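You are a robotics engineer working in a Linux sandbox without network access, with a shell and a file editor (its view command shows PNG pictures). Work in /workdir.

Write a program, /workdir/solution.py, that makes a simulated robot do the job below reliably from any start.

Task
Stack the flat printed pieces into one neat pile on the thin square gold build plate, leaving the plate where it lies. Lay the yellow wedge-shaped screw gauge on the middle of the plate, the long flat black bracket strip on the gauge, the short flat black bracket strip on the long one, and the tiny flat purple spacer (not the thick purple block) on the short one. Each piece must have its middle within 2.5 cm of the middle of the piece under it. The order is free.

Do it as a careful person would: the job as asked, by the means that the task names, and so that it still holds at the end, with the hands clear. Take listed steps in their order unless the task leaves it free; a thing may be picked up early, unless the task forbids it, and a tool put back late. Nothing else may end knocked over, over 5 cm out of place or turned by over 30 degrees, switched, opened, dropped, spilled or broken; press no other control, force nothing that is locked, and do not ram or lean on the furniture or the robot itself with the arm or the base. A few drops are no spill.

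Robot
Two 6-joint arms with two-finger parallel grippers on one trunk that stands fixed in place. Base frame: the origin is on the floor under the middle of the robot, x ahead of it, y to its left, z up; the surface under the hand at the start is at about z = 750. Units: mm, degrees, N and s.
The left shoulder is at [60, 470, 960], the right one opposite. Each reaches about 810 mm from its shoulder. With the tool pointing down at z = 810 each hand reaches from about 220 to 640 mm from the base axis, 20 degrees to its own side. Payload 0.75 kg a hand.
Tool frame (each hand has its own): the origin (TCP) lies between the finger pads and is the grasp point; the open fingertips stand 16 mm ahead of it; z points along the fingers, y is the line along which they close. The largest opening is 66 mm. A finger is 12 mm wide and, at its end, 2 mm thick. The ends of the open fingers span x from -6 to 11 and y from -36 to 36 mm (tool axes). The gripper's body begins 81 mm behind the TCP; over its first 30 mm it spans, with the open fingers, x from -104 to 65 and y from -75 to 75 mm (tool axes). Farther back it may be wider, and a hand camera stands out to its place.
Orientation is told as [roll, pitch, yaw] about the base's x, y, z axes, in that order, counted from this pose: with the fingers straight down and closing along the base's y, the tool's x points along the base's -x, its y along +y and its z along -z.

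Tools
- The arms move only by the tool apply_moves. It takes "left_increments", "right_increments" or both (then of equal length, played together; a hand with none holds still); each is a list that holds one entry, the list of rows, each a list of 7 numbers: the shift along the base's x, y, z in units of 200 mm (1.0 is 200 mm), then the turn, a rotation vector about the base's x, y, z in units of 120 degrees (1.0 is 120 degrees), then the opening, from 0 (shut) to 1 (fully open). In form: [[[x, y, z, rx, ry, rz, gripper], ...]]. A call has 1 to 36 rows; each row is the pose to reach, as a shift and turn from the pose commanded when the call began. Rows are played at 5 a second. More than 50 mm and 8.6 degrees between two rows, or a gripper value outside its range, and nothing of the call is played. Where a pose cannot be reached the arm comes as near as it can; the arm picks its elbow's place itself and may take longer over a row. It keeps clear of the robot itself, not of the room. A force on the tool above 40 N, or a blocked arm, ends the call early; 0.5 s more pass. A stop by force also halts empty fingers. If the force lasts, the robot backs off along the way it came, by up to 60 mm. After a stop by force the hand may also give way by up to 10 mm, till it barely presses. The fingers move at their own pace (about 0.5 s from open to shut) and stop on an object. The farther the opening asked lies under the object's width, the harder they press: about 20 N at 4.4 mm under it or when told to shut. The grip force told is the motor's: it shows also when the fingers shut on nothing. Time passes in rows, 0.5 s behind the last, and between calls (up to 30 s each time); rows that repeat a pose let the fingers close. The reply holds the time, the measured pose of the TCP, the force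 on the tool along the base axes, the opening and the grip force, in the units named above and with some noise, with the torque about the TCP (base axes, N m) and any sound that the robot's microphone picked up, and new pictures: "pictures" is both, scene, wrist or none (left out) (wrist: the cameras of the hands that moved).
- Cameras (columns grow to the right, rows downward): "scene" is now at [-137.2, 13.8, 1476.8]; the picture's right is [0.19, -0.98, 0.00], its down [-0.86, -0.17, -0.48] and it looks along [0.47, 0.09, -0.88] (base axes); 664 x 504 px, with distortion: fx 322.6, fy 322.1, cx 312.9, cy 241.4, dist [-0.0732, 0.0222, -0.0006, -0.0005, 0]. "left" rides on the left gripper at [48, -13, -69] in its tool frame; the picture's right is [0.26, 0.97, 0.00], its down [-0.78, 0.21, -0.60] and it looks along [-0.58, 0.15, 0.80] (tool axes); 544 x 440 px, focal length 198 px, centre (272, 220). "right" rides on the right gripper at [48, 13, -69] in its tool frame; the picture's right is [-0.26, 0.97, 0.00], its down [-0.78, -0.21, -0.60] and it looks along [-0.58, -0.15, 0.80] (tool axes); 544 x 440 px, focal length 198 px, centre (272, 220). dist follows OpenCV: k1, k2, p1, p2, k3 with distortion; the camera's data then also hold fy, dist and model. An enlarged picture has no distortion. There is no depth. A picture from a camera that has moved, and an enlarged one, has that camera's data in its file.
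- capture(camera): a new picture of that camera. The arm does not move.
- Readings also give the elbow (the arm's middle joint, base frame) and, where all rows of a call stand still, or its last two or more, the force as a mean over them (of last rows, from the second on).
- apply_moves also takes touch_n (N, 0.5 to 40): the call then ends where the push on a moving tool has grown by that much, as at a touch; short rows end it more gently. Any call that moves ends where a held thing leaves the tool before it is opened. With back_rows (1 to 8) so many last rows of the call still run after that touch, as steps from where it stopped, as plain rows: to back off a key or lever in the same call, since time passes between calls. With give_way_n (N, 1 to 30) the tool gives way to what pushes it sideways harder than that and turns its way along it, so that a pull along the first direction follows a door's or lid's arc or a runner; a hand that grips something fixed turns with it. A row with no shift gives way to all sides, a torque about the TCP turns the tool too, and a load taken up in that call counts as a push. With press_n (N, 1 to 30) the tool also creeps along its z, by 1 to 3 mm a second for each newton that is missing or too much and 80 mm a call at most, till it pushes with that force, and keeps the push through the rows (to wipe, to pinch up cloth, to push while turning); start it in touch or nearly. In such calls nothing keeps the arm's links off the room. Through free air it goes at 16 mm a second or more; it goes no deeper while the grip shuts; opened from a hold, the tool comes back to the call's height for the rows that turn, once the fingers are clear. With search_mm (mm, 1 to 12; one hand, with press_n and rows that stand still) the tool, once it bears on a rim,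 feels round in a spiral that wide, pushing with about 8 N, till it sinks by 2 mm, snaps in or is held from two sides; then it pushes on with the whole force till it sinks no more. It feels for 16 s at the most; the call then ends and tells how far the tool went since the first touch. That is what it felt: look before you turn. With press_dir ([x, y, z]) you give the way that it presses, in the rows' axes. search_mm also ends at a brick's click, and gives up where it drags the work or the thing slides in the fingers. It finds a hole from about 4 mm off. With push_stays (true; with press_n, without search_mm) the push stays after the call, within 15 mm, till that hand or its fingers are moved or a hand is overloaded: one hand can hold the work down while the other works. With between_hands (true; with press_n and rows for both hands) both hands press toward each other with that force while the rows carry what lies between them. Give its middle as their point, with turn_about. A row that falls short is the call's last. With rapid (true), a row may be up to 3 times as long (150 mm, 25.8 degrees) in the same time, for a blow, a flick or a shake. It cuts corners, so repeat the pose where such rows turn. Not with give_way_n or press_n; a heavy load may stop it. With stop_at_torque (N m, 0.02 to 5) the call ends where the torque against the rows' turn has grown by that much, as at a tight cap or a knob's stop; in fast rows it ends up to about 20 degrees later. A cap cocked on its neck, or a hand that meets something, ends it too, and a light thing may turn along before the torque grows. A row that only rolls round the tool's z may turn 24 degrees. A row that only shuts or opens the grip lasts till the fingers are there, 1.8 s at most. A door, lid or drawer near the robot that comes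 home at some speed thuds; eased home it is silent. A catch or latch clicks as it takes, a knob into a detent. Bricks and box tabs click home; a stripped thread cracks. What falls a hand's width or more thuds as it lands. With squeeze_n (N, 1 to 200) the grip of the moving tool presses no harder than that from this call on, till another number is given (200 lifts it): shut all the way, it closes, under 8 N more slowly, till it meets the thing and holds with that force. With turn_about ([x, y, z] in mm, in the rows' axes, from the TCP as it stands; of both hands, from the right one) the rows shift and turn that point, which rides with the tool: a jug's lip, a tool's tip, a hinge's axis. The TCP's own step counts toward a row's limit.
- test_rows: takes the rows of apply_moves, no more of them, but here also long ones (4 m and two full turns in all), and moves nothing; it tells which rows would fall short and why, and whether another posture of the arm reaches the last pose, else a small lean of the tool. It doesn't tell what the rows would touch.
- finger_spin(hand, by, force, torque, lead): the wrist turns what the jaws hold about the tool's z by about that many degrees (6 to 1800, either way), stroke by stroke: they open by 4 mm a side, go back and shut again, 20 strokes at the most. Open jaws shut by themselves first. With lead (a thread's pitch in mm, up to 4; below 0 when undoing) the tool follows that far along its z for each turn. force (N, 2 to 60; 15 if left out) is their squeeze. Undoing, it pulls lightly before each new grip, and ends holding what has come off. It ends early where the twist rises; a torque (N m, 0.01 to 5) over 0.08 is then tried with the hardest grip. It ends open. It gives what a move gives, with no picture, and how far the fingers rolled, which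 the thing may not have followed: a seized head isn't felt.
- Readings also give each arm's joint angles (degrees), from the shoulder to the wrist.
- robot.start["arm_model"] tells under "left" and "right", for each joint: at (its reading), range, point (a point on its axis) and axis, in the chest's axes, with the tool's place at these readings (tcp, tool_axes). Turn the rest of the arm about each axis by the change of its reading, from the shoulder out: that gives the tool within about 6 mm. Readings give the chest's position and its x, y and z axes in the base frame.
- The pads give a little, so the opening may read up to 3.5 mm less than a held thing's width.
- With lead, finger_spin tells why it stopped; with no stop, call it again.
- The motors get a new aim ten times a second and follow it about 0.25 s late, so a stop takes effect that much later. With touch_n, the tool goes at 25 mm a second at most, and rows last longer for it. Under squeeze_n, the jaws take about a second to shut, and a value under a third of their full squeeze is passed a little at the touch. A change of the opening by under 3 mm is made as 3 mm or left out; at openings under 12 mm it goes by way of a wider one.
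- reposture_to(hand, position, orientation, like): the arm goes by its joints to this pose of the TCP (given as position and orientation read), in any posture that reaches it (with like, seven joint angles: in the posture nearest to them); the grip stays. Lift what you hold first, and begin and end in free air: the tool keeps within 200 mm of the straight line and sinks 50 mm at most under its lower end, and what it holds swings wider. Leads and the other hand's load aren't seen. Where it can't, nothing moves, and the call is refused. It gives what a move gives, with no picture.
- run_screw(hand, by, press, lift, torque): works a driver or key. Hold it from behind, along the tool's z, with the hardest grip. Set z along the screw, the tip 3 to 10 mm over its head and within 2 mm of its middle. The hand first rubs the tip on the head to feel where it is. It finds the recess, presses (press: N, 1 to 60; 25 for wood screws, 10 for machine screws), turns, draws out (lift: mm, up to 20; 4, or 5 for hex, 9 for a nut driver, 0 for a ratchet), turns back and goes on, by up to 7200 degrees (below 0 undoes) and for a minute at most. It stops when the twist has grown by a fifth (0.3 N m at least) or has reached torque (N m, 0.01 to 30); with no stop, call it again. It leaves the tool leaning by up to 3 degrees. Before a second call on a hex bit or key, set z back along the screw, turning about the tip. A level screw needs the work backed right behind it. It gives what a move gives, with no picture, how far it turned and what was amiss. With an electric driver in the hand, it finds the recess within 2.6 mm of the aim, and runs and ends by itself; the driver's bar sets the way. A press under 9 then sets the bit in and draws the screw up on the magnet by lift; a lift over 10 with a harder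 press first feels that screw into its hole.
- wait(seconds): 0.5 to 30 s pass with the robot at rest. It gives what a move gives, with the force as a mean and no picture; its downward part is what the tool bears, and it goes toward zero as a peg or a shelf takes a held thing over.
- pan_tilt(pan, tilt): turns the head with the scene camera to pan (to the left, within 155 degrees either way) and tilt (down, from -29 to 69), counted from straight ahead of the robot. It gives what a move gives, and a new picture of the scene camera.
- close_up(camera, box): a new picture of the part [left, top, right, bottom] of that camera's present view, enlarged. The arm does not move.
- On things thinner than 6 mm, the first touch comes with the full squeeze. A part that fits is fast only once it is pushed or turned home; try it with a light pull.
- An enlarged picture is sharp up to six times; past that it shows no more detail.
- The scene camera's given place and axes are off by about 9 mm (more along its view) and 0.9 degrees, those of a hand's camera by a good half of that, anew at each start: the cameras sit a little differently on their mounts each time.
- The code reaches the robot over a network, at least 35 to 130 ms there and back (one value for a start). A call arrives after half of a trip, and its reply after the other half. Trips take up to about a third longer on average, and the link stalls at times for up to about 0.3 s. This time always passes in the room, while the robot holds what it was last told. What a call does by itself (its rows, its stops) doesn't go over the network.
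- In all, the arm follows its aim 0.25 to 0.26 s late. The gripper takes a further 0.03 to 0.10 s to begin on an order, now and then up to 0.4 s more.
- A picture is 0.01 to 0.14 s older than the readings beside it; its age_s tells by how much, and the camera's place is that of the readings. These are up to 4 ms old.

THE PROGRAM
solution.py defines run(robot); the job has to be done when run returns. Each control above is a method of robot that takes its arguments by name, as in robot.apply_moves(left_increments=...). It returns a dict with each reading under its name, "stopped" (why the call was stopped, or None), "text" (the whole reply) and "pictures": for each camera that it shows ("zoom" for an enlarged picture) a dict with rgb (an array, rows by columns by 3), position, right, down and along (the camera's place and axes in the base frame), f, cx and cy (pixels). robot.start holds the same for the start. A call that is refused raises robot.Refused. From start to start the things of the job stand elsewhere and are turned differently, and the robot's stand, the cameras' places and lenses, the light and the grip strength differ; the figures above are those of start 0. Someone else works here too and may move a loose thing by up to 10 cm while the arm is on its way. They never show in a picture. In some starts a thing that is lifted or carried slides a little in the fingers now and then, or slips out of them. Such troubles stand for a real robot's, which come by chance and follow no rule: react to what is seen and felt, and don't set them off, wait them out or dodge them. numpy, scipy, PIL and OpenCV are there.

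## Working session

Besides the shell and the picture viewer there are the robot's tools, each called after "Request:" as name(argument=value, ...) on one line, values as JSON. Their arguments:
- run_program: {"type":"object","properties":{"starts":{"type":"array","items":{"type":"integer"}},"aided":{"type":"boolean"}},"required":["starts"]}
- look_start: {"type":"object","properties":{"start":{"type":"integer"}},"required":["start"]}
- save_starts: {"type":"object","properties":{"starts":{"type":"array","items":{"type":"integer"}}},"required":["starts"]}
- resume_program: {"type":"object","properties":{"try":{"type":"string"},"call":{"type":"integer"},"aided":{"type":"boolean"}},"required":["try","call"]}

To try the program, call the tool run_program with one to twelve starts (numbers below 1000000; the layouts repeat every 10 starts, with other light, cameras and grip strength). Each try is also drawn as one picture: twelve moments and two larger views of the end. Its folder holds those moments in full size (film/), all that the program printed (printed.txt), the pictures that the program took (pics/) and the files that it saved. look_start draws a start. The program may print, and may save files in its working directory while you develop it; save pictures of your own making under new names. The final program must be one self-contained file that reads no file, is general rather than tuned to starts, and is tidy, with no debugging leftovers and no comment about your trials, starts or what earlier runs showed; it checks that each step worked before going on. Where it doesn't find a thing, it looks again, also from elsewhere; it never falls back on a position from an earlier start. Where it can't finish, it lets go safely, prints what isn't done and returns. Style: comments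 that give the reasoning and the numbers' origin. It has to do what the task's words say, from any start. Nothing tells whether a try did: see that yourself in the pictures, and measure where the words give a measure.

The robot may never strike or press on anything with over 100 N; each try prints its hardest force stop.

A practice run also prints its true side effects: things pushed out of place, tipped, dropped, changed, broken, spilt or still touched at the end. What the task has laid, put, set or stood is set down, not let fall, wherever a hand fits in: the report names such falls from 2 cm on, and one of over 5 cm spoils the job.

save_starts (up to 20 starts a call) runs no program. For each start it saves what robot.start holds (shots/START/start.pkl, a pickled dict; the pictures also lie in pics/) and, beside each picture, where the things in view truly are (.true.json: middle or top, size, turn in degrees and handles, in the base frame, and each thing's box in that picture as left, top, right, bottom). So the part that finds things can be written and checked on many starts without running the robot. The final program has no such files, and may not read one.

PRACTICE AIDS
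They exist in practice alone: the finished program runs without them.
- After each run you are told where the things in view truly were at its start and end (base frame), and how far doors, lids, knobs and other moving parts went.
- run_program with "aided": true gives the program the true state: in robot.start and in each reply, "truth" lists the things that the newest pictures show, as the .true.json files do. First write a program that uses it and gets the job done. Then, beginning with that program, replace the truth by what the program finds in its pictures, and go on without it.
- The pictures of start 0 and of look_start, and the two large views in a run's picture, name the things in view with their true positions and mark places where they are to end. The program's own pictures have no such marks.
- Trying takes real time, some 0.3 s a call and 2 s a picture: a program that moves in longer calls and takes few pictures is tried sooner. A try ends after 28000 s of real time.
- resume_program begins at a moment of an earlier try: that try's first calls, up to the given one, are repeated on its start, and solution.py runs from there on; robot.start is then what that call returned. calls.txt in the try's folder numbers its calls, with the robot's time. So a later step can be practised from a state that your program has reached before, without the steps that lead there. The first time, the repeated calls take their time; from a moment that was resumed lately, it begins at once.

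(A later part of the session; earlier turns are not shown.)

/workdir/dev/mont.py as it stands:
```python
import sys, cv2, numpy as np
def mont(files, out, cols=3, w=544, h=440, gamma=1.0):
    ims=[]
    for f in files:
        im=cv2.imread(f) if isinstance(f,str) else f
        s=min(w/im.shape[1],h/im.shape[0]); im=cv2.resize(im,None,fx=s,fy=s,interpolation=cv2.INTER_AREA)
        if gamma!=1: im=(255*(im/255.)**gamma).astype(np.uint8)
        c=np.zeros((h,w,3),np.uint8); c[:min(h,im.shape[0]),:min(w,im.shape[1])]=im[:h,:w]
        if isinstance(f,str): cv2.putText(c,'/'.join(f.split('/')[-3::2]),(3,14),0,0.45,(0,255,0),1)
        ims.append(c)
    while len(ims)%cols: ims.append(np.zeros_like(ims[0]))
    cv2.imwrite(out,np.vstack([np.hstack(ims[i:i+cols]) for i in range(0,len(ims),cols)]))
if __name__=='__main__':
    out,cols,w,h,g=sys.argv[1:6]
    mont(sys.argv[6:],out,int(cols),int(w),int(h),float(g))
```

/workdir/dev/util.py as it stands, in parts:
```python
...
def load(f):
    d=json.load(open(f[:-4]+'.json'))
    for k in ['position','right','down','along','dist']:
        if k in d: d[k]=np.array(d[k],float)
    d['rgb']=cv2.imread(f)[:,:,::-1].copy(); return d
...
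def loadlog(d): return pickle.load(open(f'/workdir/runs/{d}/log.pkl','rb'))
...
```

```bash
cd /workdir; cat solution.py; cat dev/base.py dev/util.py
```

```text
import numpy as np, cv2, pickle, json
from scipy.spatial.transform import Rotation as Rot
R0 = np.diag([-1.0, 1.0, -1.0])
def rpy(o): return Rot.from_euler('xyz', o, degrees=True).as_matrix() @ R0
def project(pic, P):
    P = np.atleast_2d(np.asarray(P, float))
    q = (P - pic['position']) @ np.array([pic['right'], pic['down'], pic['along']]).T
    x, y = q[:, 0] / q[:, 2], q[:, 1] / q[:, 2]
    if pic.get('dist') is not None:
        k1, k2, p1, p2, k3 = pic['dist']
        r2 = x * x + y * y
        g = 1 + k1 * r2 + k2 * r2 ** 2 + k3 * r2 ** 3
        x, y = x * g + 2 * p1 * x * y + p2 * (r2 + 2 * x * x), y * g + p1 * (r2 + 2 * y * y) + 2 * p2 * x * y
    return np.stack([pic['f'] * x + pic['cx'], pic.get('fy', pic['f']) * y + pic['cy']], 1)
class Arm:
    def __init__(s, robot, side):
        s.r, s.side = robot, side
        s.last = robot.start
        s.p = np.array(robot.start[side + '_position']); s.R = rpy(robot.start[side + '_orientation']); s.g = 1.0
    def pos(s): return np.array(s.last[s.side + '_position'])
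    def rot(s): return rpy(s.last[s.side + '_orientation'])
    def go(s, p=None, R=None, g=None, step=40, hold=0, **kw):
        p = s.p if p is None else np.array(p, float); R = s.R if R is None else R; g = s.g if g is None else g
        d = p - s.p; w = Rot.from_matrix(R @ s.R.T).as_rotvec(degrees=True)
        n = int(max(1, np.ceil(np.linalg.norm(d) / step), np.ceil(np.linalg.norm(w) / 7.5)))
        rows = [list(d * k / n / 200) + list(w * k / n / 120) + [g] for k in range(1, n + 1)]
        rows += [rows[-1]] * hold
        s.last = s.r.apply_moves(**{s.side + '_increments': [rows]}, **kw)
        s.p, s.R, s.g = p, R, g
        return s.last
    def show(s, tag):
        l = s.last; a = s.side
        print(tag, a, 'cmd', np.round(s.p, 1), 'pos', l[a + '_position'], 'ori', l[a + '_orientation'], 'F', l[a + '_ft_force'], 'w', l[a + '_gripper_width'], l[a+'_grasp_force'], 'j', l[a+'_joint angles'], 'stop', l['stopped'], 't', l['clock'])
def truth(rep):
    t = rep['truth']
    if isinstance(t, dict): t = t.get('things', t)
    return {x['name']: x for x in t}
class Rec:
    def __init__(s, robot):
        s._r = robot; s.log = [('start', {}, robot.start)]; s.start = robot.start; s.Refused = robot.Refused
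    def __getattr__(s, n):
        f = getattr(s._r, n)
        def call(**kw):
            r = f(**kw); s.log.append((n, kw, r)); return r
        return call
    def save(s):
        pickle.dump(s.log, open('log.pkl', 'wb'))
def run(robot):
    robot = Rec(robot)
    try: body(robot)
    finally: robot.save()
def body(robot):
    T = truth(robot.start)
    arms = {s: Arm(robot, s) for s in ['left', 'right']}
    park = {'left': [300, 400, 1000], 'right': [300, -400, 1000]}
    for s, a in arms.items():
        a.go(park[s], rpy([0,0,0]), hold=1); a.show('park')
    r = robot.pan_tilt(pan=0, tilt=56)
    pic = r['pictures']['scene']
    for x in [290, 480]:
        for y in [280, 0, -280]:
            u, v = project(pic, [x, y, 750])[0]
            robot.close_up(camera='scene', box=[int(u-66), int(v-50), int(u+66), int(v+50)])
    rng = np.random.default_rng(int(abs(robot.start['left_position'][0])*10))
    c = np.array(T['gold build plate']['centre'])
    for s, a in arms.items():
        sg = 1 if s == 'left' else -1
        sh = np.array([60, 470*sg])
        def reach(p):
            d = np.array(p[:2]) - sh; n = np.linalg.norm(d)
            if n > 570: p = [*(sh + d/n*570), p[2]]
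            return p
        a.go(reach([c[0], c[1], 930]), rpy([0,0,0]), hold=2, pictures='wrist'); a.show('cal')
        for g in [1.0, 0.6, 0.3, 0.0]:
            a.go(reach([c[0]-20, c[1], 820]), g=g, hold=4, pictures='wrist'); a.show('fing')
            robot.close_up(camera=s, box=[181, 130, 363, 277])
        a.go(reach([c[0], c[1], 900]), g=0.7)
        for k in range(14):
            p = reach([c[0] + rng.uniform(-40, 60), c[1] + sg*rng.uniform(-20, 200), rng.uniform(840, 940)])
            R = Rot.from_euler('z', rng.uniform(-70, 70) - sg*15, degrees=True).as_matrix() @ rpy([0, rng.choice([0, 0, -15]), 0])
            a.go(p, R, hold=2, pictures='wrist'); a.show('cal')
        for n in (['screw gauge','short flat bracket'] if s == 'left' else ['long flat bracket','purple spacer']):
            t = T[n]; yaw = (t['yaw'] + 90) % 180 - 90
            if n == 'screw gauge': yaw = -90
            a.go([*t['centre'][:2], 880], rpy([0,0,yaw]), g=0.6, hold=2, pictures='wrist'); a.show(n)
            a.go([*t['centre'][:2], 800], hold=2, pictures='wrist'); a.show(n)
            robot.close_up(camera=s, box=[136, 30, 408, 250])
            a.go([*t['centre'][:2], 880])
        a.go(park[s], rpy([0,0,0]))
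import numpy as np, cv2, pickle, json
from scipy.spatial.transform import Rotation as Rot
R0 = np.diag([-1.0, 1.0, -1.0])
def rpy(o): return Rot.from_euler('xyz', o, degrees=True).as_matrix() @ R0
def project(pic, P):
    P = np.atleast_2d(np.asarray(P, float))
    q = (P - pic['position']) @ np.array([pic['right'], pic['down'], pic['along']]).T
    x, y = q[:, 0] / q[:, 2], q[:, 1] / q[:, 2]
    if pic.get('dist') is not None:
        k1, k2, p1, p2, k3 = pic['dist']
        r2 = x * x + y * y
        g = 1 + k1 * r2 + k2 * r2 ** 2 + k3 * r2 ** 3
        x, y = x * g + 2 * p1 * x * y + p2 * (r2 + 2 * x * x), y * g + p1 * (r2 + 2 * y * y) + 2 * p2 * x * y
    return np.stack([pic['f'] * x + pic['cx'], pic.get('fy', pic['f']) * y + pic['cy']], 1)
class Arm:
    def __init__(s, robot, side):
        s.r, s.side = robot, side
        s.last = robot.start
        s.p = np.array(robot.start[side + '_position']); s.R = rpy(robot.start[side + '_orientation']); s.g = 1.0
    def pos(s): return np.array(s.last[s.side + '_position'])
    def rot(s): return rpy(s.last[s.side + '_orientation'])
    def go(s, p=None, R=None, g=None, step=40, hold=0, **kw):
        p = s.p if p is None else np.array(p, float); R = s.R if R is None else R; g = s.g if g is None else g
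        d = p - s.p; w = Rot.from_matrix(R @ s.R.T).as_rotvec(degrees=True)
        n = int(max(1, np.ceil(np.linalg.norm(d) / step), np.ceil(np.linalg.norm(w) / 7.5)))
        rows = [list(d * k / n / 200) + list(w * k / n / 120) + [g] for k in range(1, n + 1)]
        rows += [rows[-1]] * hold
        s.last = s.r.apply_moves(**{s.side + '_increments': [rows]}, **kw)
        s.p, s.R, s.g = p, R, g
        return s.last
    def show(s, tag):
        l = s.last; a = s.side
        print(tag, a, 'cmd', np.round(s.p, 1), 'pos', l[a + '_position'], 'ori', l[a + '_orientation'], 'F', l[a + '_ft_force'], 'w', l[a + '_gripper_width'], l[a+'_grasp_force'], 'j', l[a+'_joint angles'], 'stop', l['stopped'], 't', l['clock'])
def truth(rep):
    t = rep['truth']
    if isinstance(t, dict): t = t.get('things', t)
    return {x['name']: x for x in t}
class Rec:
    def __init__(s, robot):
        s._r = robot; s.log = [('start', {}, robot.start)]; s.start = robot.start; s.Refused = robot.Refused
    def __getattr__(s, n):
        f = getattr(s._r, n)
        def call(**kw):
            r = f(**kw); s.log.append((n, kw, r)); return r
        return call
    def save(s):
        pickle.dump(s.log, open('log.pkl', 'wb'))
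import sys; sys.path.insert(0,'/workdir/dev'); sys.path.insert(0,'/workdir')
import numpy as np, cv2, json, pickle
from base import *
from mont import mont
def load(f):
    d=json.load(open(f[:-4]+'.json'))
    for k in ['position','right','down','along','dist']:
        if k in d: d[k]=np.array(d[k],float)
    d['rgb']=cv2.imread(f)[:,:,::-1].copy(); return d
def ortho(pic,cx,cy,z,half=(100,100),res=0.5):
    xs=cx+half[0]-np.arange(int(2*half[0]/res))*res; ys=cy+half[1]-np.arange(int(2*half[1]/res))*res
    X,Y=np.meshgrid(xs,ys,indexing='ij')
    uv=project(pic,np.stack([X.ravel(),Y.ravel(),np.full(X.size,z)],1)).astype(np.float32).reshape(*X.shape,2)
    return cv2.remap(pic['rgb'],uv[...,0],uv[...,1],cv2.INTER_CUBIC)
def loadlog(d): return pickle.load(open(f'/workdir/runs/{d}/log.pkl','rb'))
def zooms(log, cam='scene'): return [r['pictures']['zoom'] for n,kw,r in log if n=='close_up' and kw['camera']==cam]
def mosaic(pics, x0,x1,y0,y1,z,res):
    out=None
    for p in pics:
        xs=np.arange(x1,x0,-res); ys=np.arange(y1,y0,-res)
        X,Y=np.meshgrid(xs,ys,indexing='ij')
        uv=project(p,np.stack([X.ravel(),Y.ravel(),np.full(X.size,z)],1)).astype(np.float32).reshape(*X.shape,2)
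        im=cv2.remap(p['rgb'],uv[...,0],uv[...,1],cv2.INTER_CUBIC)
        h,w=p['rgb'].shape[:2]
        m=np.minimum(np.minimum(uv[...,0],w-1-uv[...,0]),np.minimum(uv[...,1],h-1-uv[...,1]))
        if out is None: out=np.zeros_like(im); best=np.zeros(m.shape)
        s=m>best; out[s]=im[s]; best[s]=m[s]
    return out
def irls(f,x0,sigma,scales,noise=0.3,mean=None):
    x=x0.copy(); mean=x0.copy() if mean is None else mean
    for sc in scales:
        r=f(x); Jm=np.stack([(f(x+np.eye(len(x))[i]*1e-3)-r)/1e-3 for i in range(len(x))],1)
        w=1/(1+(r/sc)**2)**2/max(sc,1)**2/noise**2
        H=Jm.T@(Jm*w[:,None])+np.diag(1/sigma**2)
        x=x-np.linalg.solve(H,Jm.T@(w*r)+(x-mean)/sigma**2)
    return x,np.linalg.inv(H)
```

View /workdir/dev/m.png

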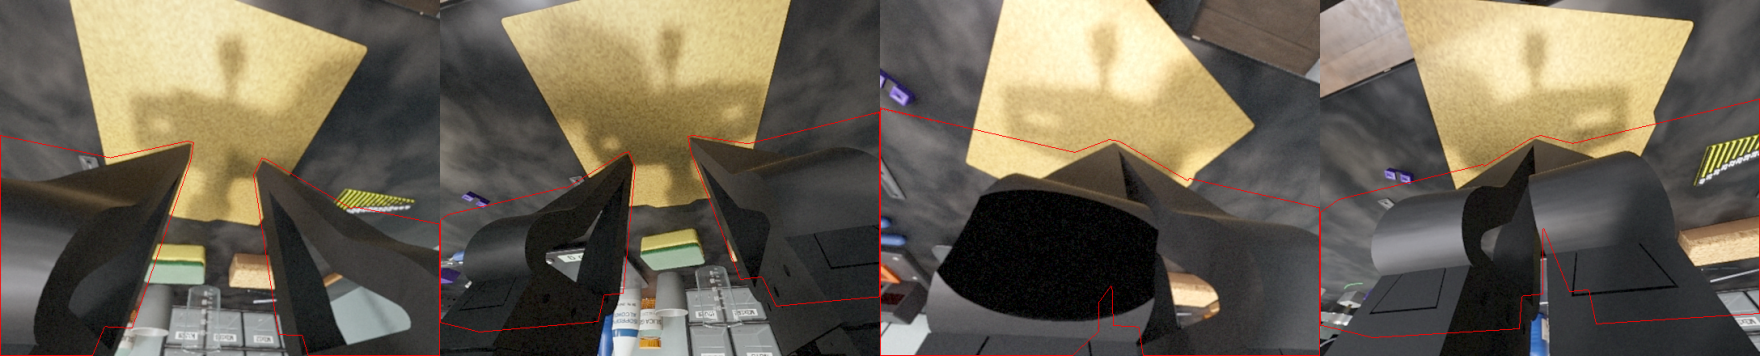

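View /workdir/start0/pics/000_scene.png

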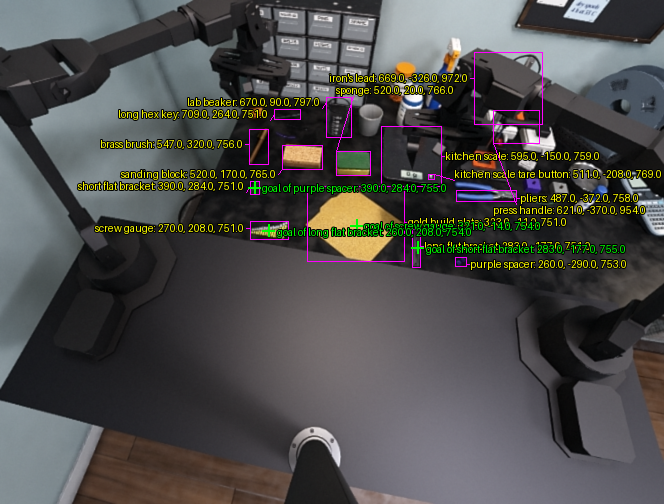

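```bash
cd /workdir; ls runs runs/003_start1 runs/003_start1/pics | head -80; python3 -c "
import json
for s in range(10):
    T=json.load(open(f'shots/{s}/pics/000_scene.true.json'))
    T=T.get('things',T) if isinstance(T,dict) else T
    print(s,[(t['name'].split()[0][:5]+t['name'].split()[-1][:4],[round(v) for v in t['centre'][:2]],round(t['yaw'])) for t in T if t['name'] in ('gold build plate','screw gauge','long flat bracket','short flat bracket','purple spacer')])
print(T)
"
```

```text
runs:
002_start0
003_start1
003_start4
003_start6
003_start8

runs/003_start1:
calls.txt
film
film.png
log.pkl
pics
printed.txt
solution.py

runs/003_start1/pics:
000_left.json
000_left.png
000_right.json
000_right.png
000_scene.json
000_scene.png
003_scene.json
003_scene.png
004_zoom.json
004_zoom.png
005_zoom.json
005_zoom.png
006_zoom.json
006_zoom.png
007_zoom.json
007_zoom.png
008_zoom.json
008_zoom.png
009_zoom.json
009_zoom.png
010_left.json
010_left.png
011_left.json
011_left.png
013_zoom.json
013_zoom.png
014_left.json
014_left.png
015_zoom.json
015_zoom.png
016_left.json
016_left.png
017_zoom.json
017_zoom.png
018_left.json
018_left.png
020_zoom.json
020_zoom.png
022_left.json
022_left.png
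023_left.json
023_left.png
024_left.json
024_left.png
026_left.json
026_left.png
027_left.json
027_left.png
028_left.json
028_left.png
030_left.json
030_left.png
031_left.json
031_left.png
033_left.json
033_left.png
034_left.json
034_left.png
036_left.json
036_left.png
037_left.json
037_left.png
038_left.json
0 [('screwgaug', [270, 208], -90), ('goldplat', [323, -11], 148), ('longbrac', [283, -177], 0), ('shortbrac', [390, 284], 0), ('purplspac', [260, -290], -50)]
1 [('screwgaug', [362, 145], -90), ('goldplat', [321, -62], 88), ('longbrac', [402, -170], 0), ('shortbrac', [420, 136], 0), ('purplspac', [357, -315], -158)]
2 [('screwgaug', [378, 237], -90), ('goldplat', [314, -55], -103), ('longbrac', [336, -177], 0), ('shortbrac', [363, 76], 0), ('purplspac', [409, -318], -144)]
3 [('screwgaug', [283, 203], -90), ('goldplat', [296, -8], 76), ('longbrac', [387, -284], 0), ('shortbrac', [403, 194], 0), ('purplspac', [315, -231], -173)]
4 [('screwgaug', [373, 157], -90), ('goldplat', [294, -44], 160), ('longbrac', [365, -259], 0), ('shortbrac', [421, 197], 0), ('purplspac', [286, -207], 53)]
5 [('screwgaug', [396, 195], -90), ('goldplat', [352, 0], -87), ('longbrac', [326, -318], 0), ('shortbrac', [398, 125], 0), ('purplspac', [384, -156], 1)]
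6 [('screwgaug', [273, 230], -90), ('goldplat', [329, -41], 174), ('longbrac', [347, -189], 0), ('shortbrac', [424, 204], 0), ('purplspac', [235, -204], -89)]
7 [('screwgaug', [314, 186], -90), ('goldplat', [329, -20], -20), ('longbrac', [338, -286], 0), ('shortbrac', [311, 129], 0), ('purplspac', [396, -245], -159)]
8 [('screwgaug', [323, 152], -90), ('goldplat', [462, -28], -87), ('longbrac', [500, -154], 0), ('shortbrac', [538, 224], 0), ('purplspac', [347, -344], 152)]
9 [('screwgaug', [361, 233], -90), ('goldplat', [387, 8], 178), ('longbrac', [443, -108], 0), ('shortbrac', [447, 231], 0), ('purplspac', [321, -248], -7)]
[{'name': 'screw gauge', 'centre': [361.0, 233.0, 751.0], 'size': [91.0, 52.0, 3.0], 'yaw': -90.0, 'tilt': 0, 'foot_top_z': [750.0, 753.0], 'box': [214, 250, 249, 267]}, {'name': 'gold build plate', 'centre': [387.0, 8.0, 751.0], 'size': [182.0, 200.0, 1.0], 'yaw': 178.0, 'tilt': 0, 'foot_top_z': [750.0, 751.0], 'box': [277, 226, 348, 280]}, {'name': 'long flat bracket', 'centre': [443.0, -108.0, 751.0], 'size': [110.0, 16.0, 2.0], 'yaw': 0.0, 'tilt': 0, 'foot_top_z': [750.0, 752.0], 'box': [347, 221, 355, 251]}, {'name': 'short flat bracket', 'centre': [447.0, 231.0, 751.0], 'size': [44.0, 13.0, 2.0], 'yaw': 0.0, 'tilt': 0, 'foot_top_z': [750.0, 752.0], 'box': [234, 229, 240, 240]}, {'name': 'purple spacer', 'centre': [321.0, -248.0, 753.0], 'size': [24.0, 10.0, 7.0], 'yaw': -7.0, 'tilt': 0, 'foot_top_z': [750.0, 757.0], 'box': [402, 267, 407, 276]}, {'name': 'sanding block', 'centre': [620.0, 220.0, 765.0], 'size': [110.0, 62.0, 30.0], 'yaw': -86.0, 'tilt': 0, 'foot_top_z': [750.0, 780.0], 'box': [230, 181, 265, 201]}, {'name': 'kitchen scale tare button', 'centre': [611.0, -158.0, 769.0], 'handles': [[611.0, -158.0, 771.0]], 'moves': 'slides', 'axis':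 [0.0, 0.0, -1.0], 'now': -0.0, 'shut_open': [0.0, 2.0]}, {'name': 'sponge', 'centre': [620.0, 70.0, 766.0], 'corners': [[656.0, 30.0, 753.0], [643.0, 118.0, 753.0], [584.0, 110.0, 767.0], [597.0, 21.0, 779.0]], 'top_z': 782.0, 'box': [277, 179, 308, 201]}, {'name': 'brass brush', 'centre': [647.0, 370.0, 756.0], 'size': [145.0, 12.0, 20.0], 'yaw': -5.0, 'tilt': 90, 'foot_top_z': [750.0, 762.0], 'box': [198, 171, 214, 204]}, {'name': 'pliers', 'centre': [587.0, -322.0, 758.0], 'size': [173.0, 40.0, 16.0], 'yaw': -86.0, 'tilt': 1, 'foot_top_z': [748.0, 767.0], 'handles': [[592.0, -281.0, 757.0]], 'box': [388, 194, 439, 206]}, {'name': 'filament end', 'centre': [709.0, 294.0, 752.0], 'size': [66.0, 12.0, 5.0], 'yaw': -96.0, 'tilt': 0, 'foot_top_z': [749.0, 755.0]}, {'name': 'kitchen scale', 'centre': [695.0, -100.0, 759.0], 'size': [170.0, 220.0, 18.0], 'yaw': -88.0, 'tilt': 0, 'foot_top_z': [750.0, 768.0], 'box': [318, 155, 373, 200]}, {'name': 'lab beaker', 'centre': [770.0, 140.0, 797.0], 'size': [75.0, 71.0, 95.0], 'yaw': -90.0, 'tilt': 0, 'foot_top_z': [750.0, 845.0], 'box': [262, 136, 286, 170]}, {'name': 'short hex key', 'centre': [763.0, 268.0, 751.0], 'size': [72.0, 19.0, 2.0], 'yaw': -102.0, 'tilt': 0, 'foot_top_z': [750.0, 752.0]}, {'name': 'press handle', 'centre': [721.0, -320.0, 954.0], 'handles': [[658.0, -320.0, 955.0]], 'moves': 'slides', 'axis': [0.0, 0.0, -1.0], 'now': -0.0, 'shut_open': [0.0, 58.0], 'box': [411, 99, 440, 137]}]
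```

```bash
cd /workdir/dev; cat > /tmp/a.py <<'E'
import sys; sys.path.insert(0,'/workdir/dev')
from util import *
np.set_printoptions(suppress=True, linewidth=200, precision=2)
log=loadlog('003_start6')
m=log[0][2]['arm_model']
for s in m: print(s, m[s]['range'], m[s]['at'])
for n,kw,r in log[-12:]:
    if n=='apply_moves': print(r['right_position'], r['right_orientation'], r['right_joint angles'], r['stopped'])
    if n=='close_up':
        z=r['pictures']['zoom']; print({k:v for k,v in z.items() if k!='rgb'}); print(r.keys())
    if n=='apply_moves' and r['pictures']: print({k:v for k,v in r['pictures']['right'].items() if k!='rgb'})
print(log[-2][2]['text'])
E
python3 /tmp/a.py
```

```text
left [[-175.0, 175.0], [-104.0, 70.0], [0.0, 0.0], [2.0, 178.0], [-175.0, 175.0], [-105.0, 126.0], [-175.0, 175.0]] [32.66, 4.69, 0.0, 97.04, 0.01, 79.01, 32.52]
right [[-175.0, 175.0], [-104.0, 70.0], [0.0, 0.0], [2.0, 178.0], [-175.0, 175.0], [-105.0, 126.0], [-175.0, 175.0]] [45.0, 24.58, 0.0, 72.21, -0.06, 83.86, 44.92]
[349.3, -208.3, 861.9] [-1.0, 0.1, -16.4] [42.3, 17.0, 0.0, 107.1, -0.5, 56.8, 58.9] None
{'position': array([ 307.8, -181.8,  930.4]), 'right': array([ 0.52,  0.86, -0.02]), 'down': array([ 0.69, -0.4 ,  0.6 ]), 'along': array([ 0.51, -0.32, -0.8 ]), 'f': 198.4, 'cx': 272.0, 'cy': 220.0, 'age_s': 0.04}
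[301.9, -202.1, 881.7] [0.2, -13.8, 30.8] [50.4, 3.2, 0.0, 123.8, -6.8, 40.1, 24.2] None
{'position': array([ 241.9, -223.7,  936.9]), 'right': array([-0.28,  0.96,  0.06]), 'down': array([0.63, 0.14, 0.76]), 'along': array([ 0.72,  0.26, -0.64]), 'f': 198.4, 'cx': 272.0, 'cy': 220.0, 'age_s': 0.044}
[300.5, -116.5, 872.8] [0.8, -0.4, 48.5] [55.4, 21.1, 0.0, 97.9, 0.9, 60.5, 6.4] None
{'position': array([ 260.3, -145.2,  941.6]), 'right': array([-0.56,  0.83,  0.01]), 'down': array([0.67, 0.44, 0.6 ]), 'along': array([ 0.49,  0.34, -0.8 ]), 'f': 198.4, 'cx': 272.0, 'cy': 220.0, 'age_s': 0.045}
[345.4, -188.8, 874.9] [-0.6, 0.7, 0.5] [44.5, 17.4, 0.0, 103.5, 0.2, 60.1, 43.9] None
{'position': array([ 298.9, -175.9,  943.9]), 'right': array([ 0.25,  0.97, -0.01]), 'down': array([ 0.79, -0.19,  0.59]), 'along': array([ 0.57, -0.16, -0.81]), 'f': 198.4, 'cx': 272.0, 'cy': 220.0, 'age_s': 0.026}
[346.8, -188.8, 810.0] [0.7, -0.6, 0.3] [44.4, 23.8, 0.0, 108.1, 0.2, 47.2, 43.9] None
{'position': array([ 298.8, -177.3,  878.3]), 'right': array([0.25, 0.97, 0.01]), 'down': array([ 0.77, -0.21,  0.6 ]), 'along': array([ 0.59, -0.14, -0.8 ]), 'f': 198.4, 'cx': 272.0, 'cy': 220.0, 'age_s': 0.026}
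{'position': array([ 298.8, -177.3,  878.2]), 'right': array([0.25, 0.97, 0.01]), 'down': array([ 0.77, -0.21,  0.6 ]), 'along': array([ 0.59, -0.14, -0.8 ]), 'f': 396.9, 'cx': 272.0, 'cy': 380.0, 'age_s': 0.047}
dict_keys(['stopped', 'text', '2.00 times; it has an f, cx and cy of its own', 'truth', 'pictures'])
[342.9, -194.2, 870.5] [-0.9, 1.1, 0.1] [44.2, 17.2, 0.0, 104.8, 0.2, 59.5, 43.9] None
[236.3, -206.3, 880.3] [-0.2, -2.4, -88.8] [57.0, 4.1, 0.0, 121.6, -1.4, 56.4, 146.5] None
{'position': array([ 248.4, -155.6,  946.8]), 'right': array([ 0.97, -0.23,  0.01]), 'down': array([-0.19, -0.75,  0.63]), 'along': array([-0.14, -0.61, -0.78]), 'f': 198.4, 'cx': 272.0, 'cy': 220.0, 'age_s': 0.053}
[235.8, -204.6, 809.8] [0.6, -1.0, -88.9] [57.1, 13.2, 0.0, 126.6, -1.6, 40.7, 147.2] None
{'position': array([ 247.3, -155.3,  877.7]), 'right': array([ 0.97, -0.24,  0.02]), 'down': array([-0.2 , -0.77,  0.61]), 'along': array([-0.13, -0.6 , -0.79]), 'f': 198.4, 'cx': 272.0, 'cy': 220.0, 'age_s': 0.043}
{'position': array([ 247.3, -155.3,  877.5]), 'right': array([ 0.97, -0.24,  0.02]), 'down': array([-0.2 , -0.77,  0.61]), 'along': array([-0.13, -0.6 , -0.79]), 'f': 396.9, 'cx': 272.0, 'cy': 380.0, 'age_s': 0.054}
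dict_keys(['stopped', 'text', '2.00 times; it has an f, cx and cy of its own', 'truth', 'pictures'])
[233.7, -209.0, 876.0] [-0.4, -2.8, -89.1] [57.1, 4.3, 0.0, 122.4, -1.5, 55.8, 147.1] None
[298.2, -398.8, 999.1] [0.2, 0.7, -0.1] [16.4, -19.2, 0.0, 121.5, 0.4, 78.3, 16.3] None
clock: 123.2
left_position: [300.0, 399.5, 1001.0]
left_orientation: [-0.2, 0.2, 0.2]
left_ft_force: [2.3, -0.8, -0.6]
left_wrist_torque: [-0.01, 0.01, 0.04]
left_gripper_width: 39.7
left_grasp_force: 0.1
left_joint angles: [16.2, -19.3, 0.0, 121.2, 0.2, 78.2, 16.3]
left_elbow: [18.8, 482.0, 1262.9]
right_position: [233.7, -209.0, 876.0]
right_orientation: [-0.4, -2.8, -89.1]
right_ft_force: [1.1, -0.3, -9.2]
right_wrist_torque: [0.17, -0.22, 0.03]
right_gripper_width: 39.7
right_grasp_force: 0.0
right_joint angles: [57.1, 4.3, 0.0, 122.4, -1.5, 55.8, 147.1]
right_elbow: [103.9, -401.0, 1255.1]
right joints allow a turn about the tool's z of: [20.0, -320.0]
chest position: [-0.1, -0.0, 960.0]
chest axes: [[1.0, 0.0, 0.0], [0.0, 1.0, 0.0], [0.0, 0.0, 1.0]]
head pan, tilt: [-0.1, 55.9]
```

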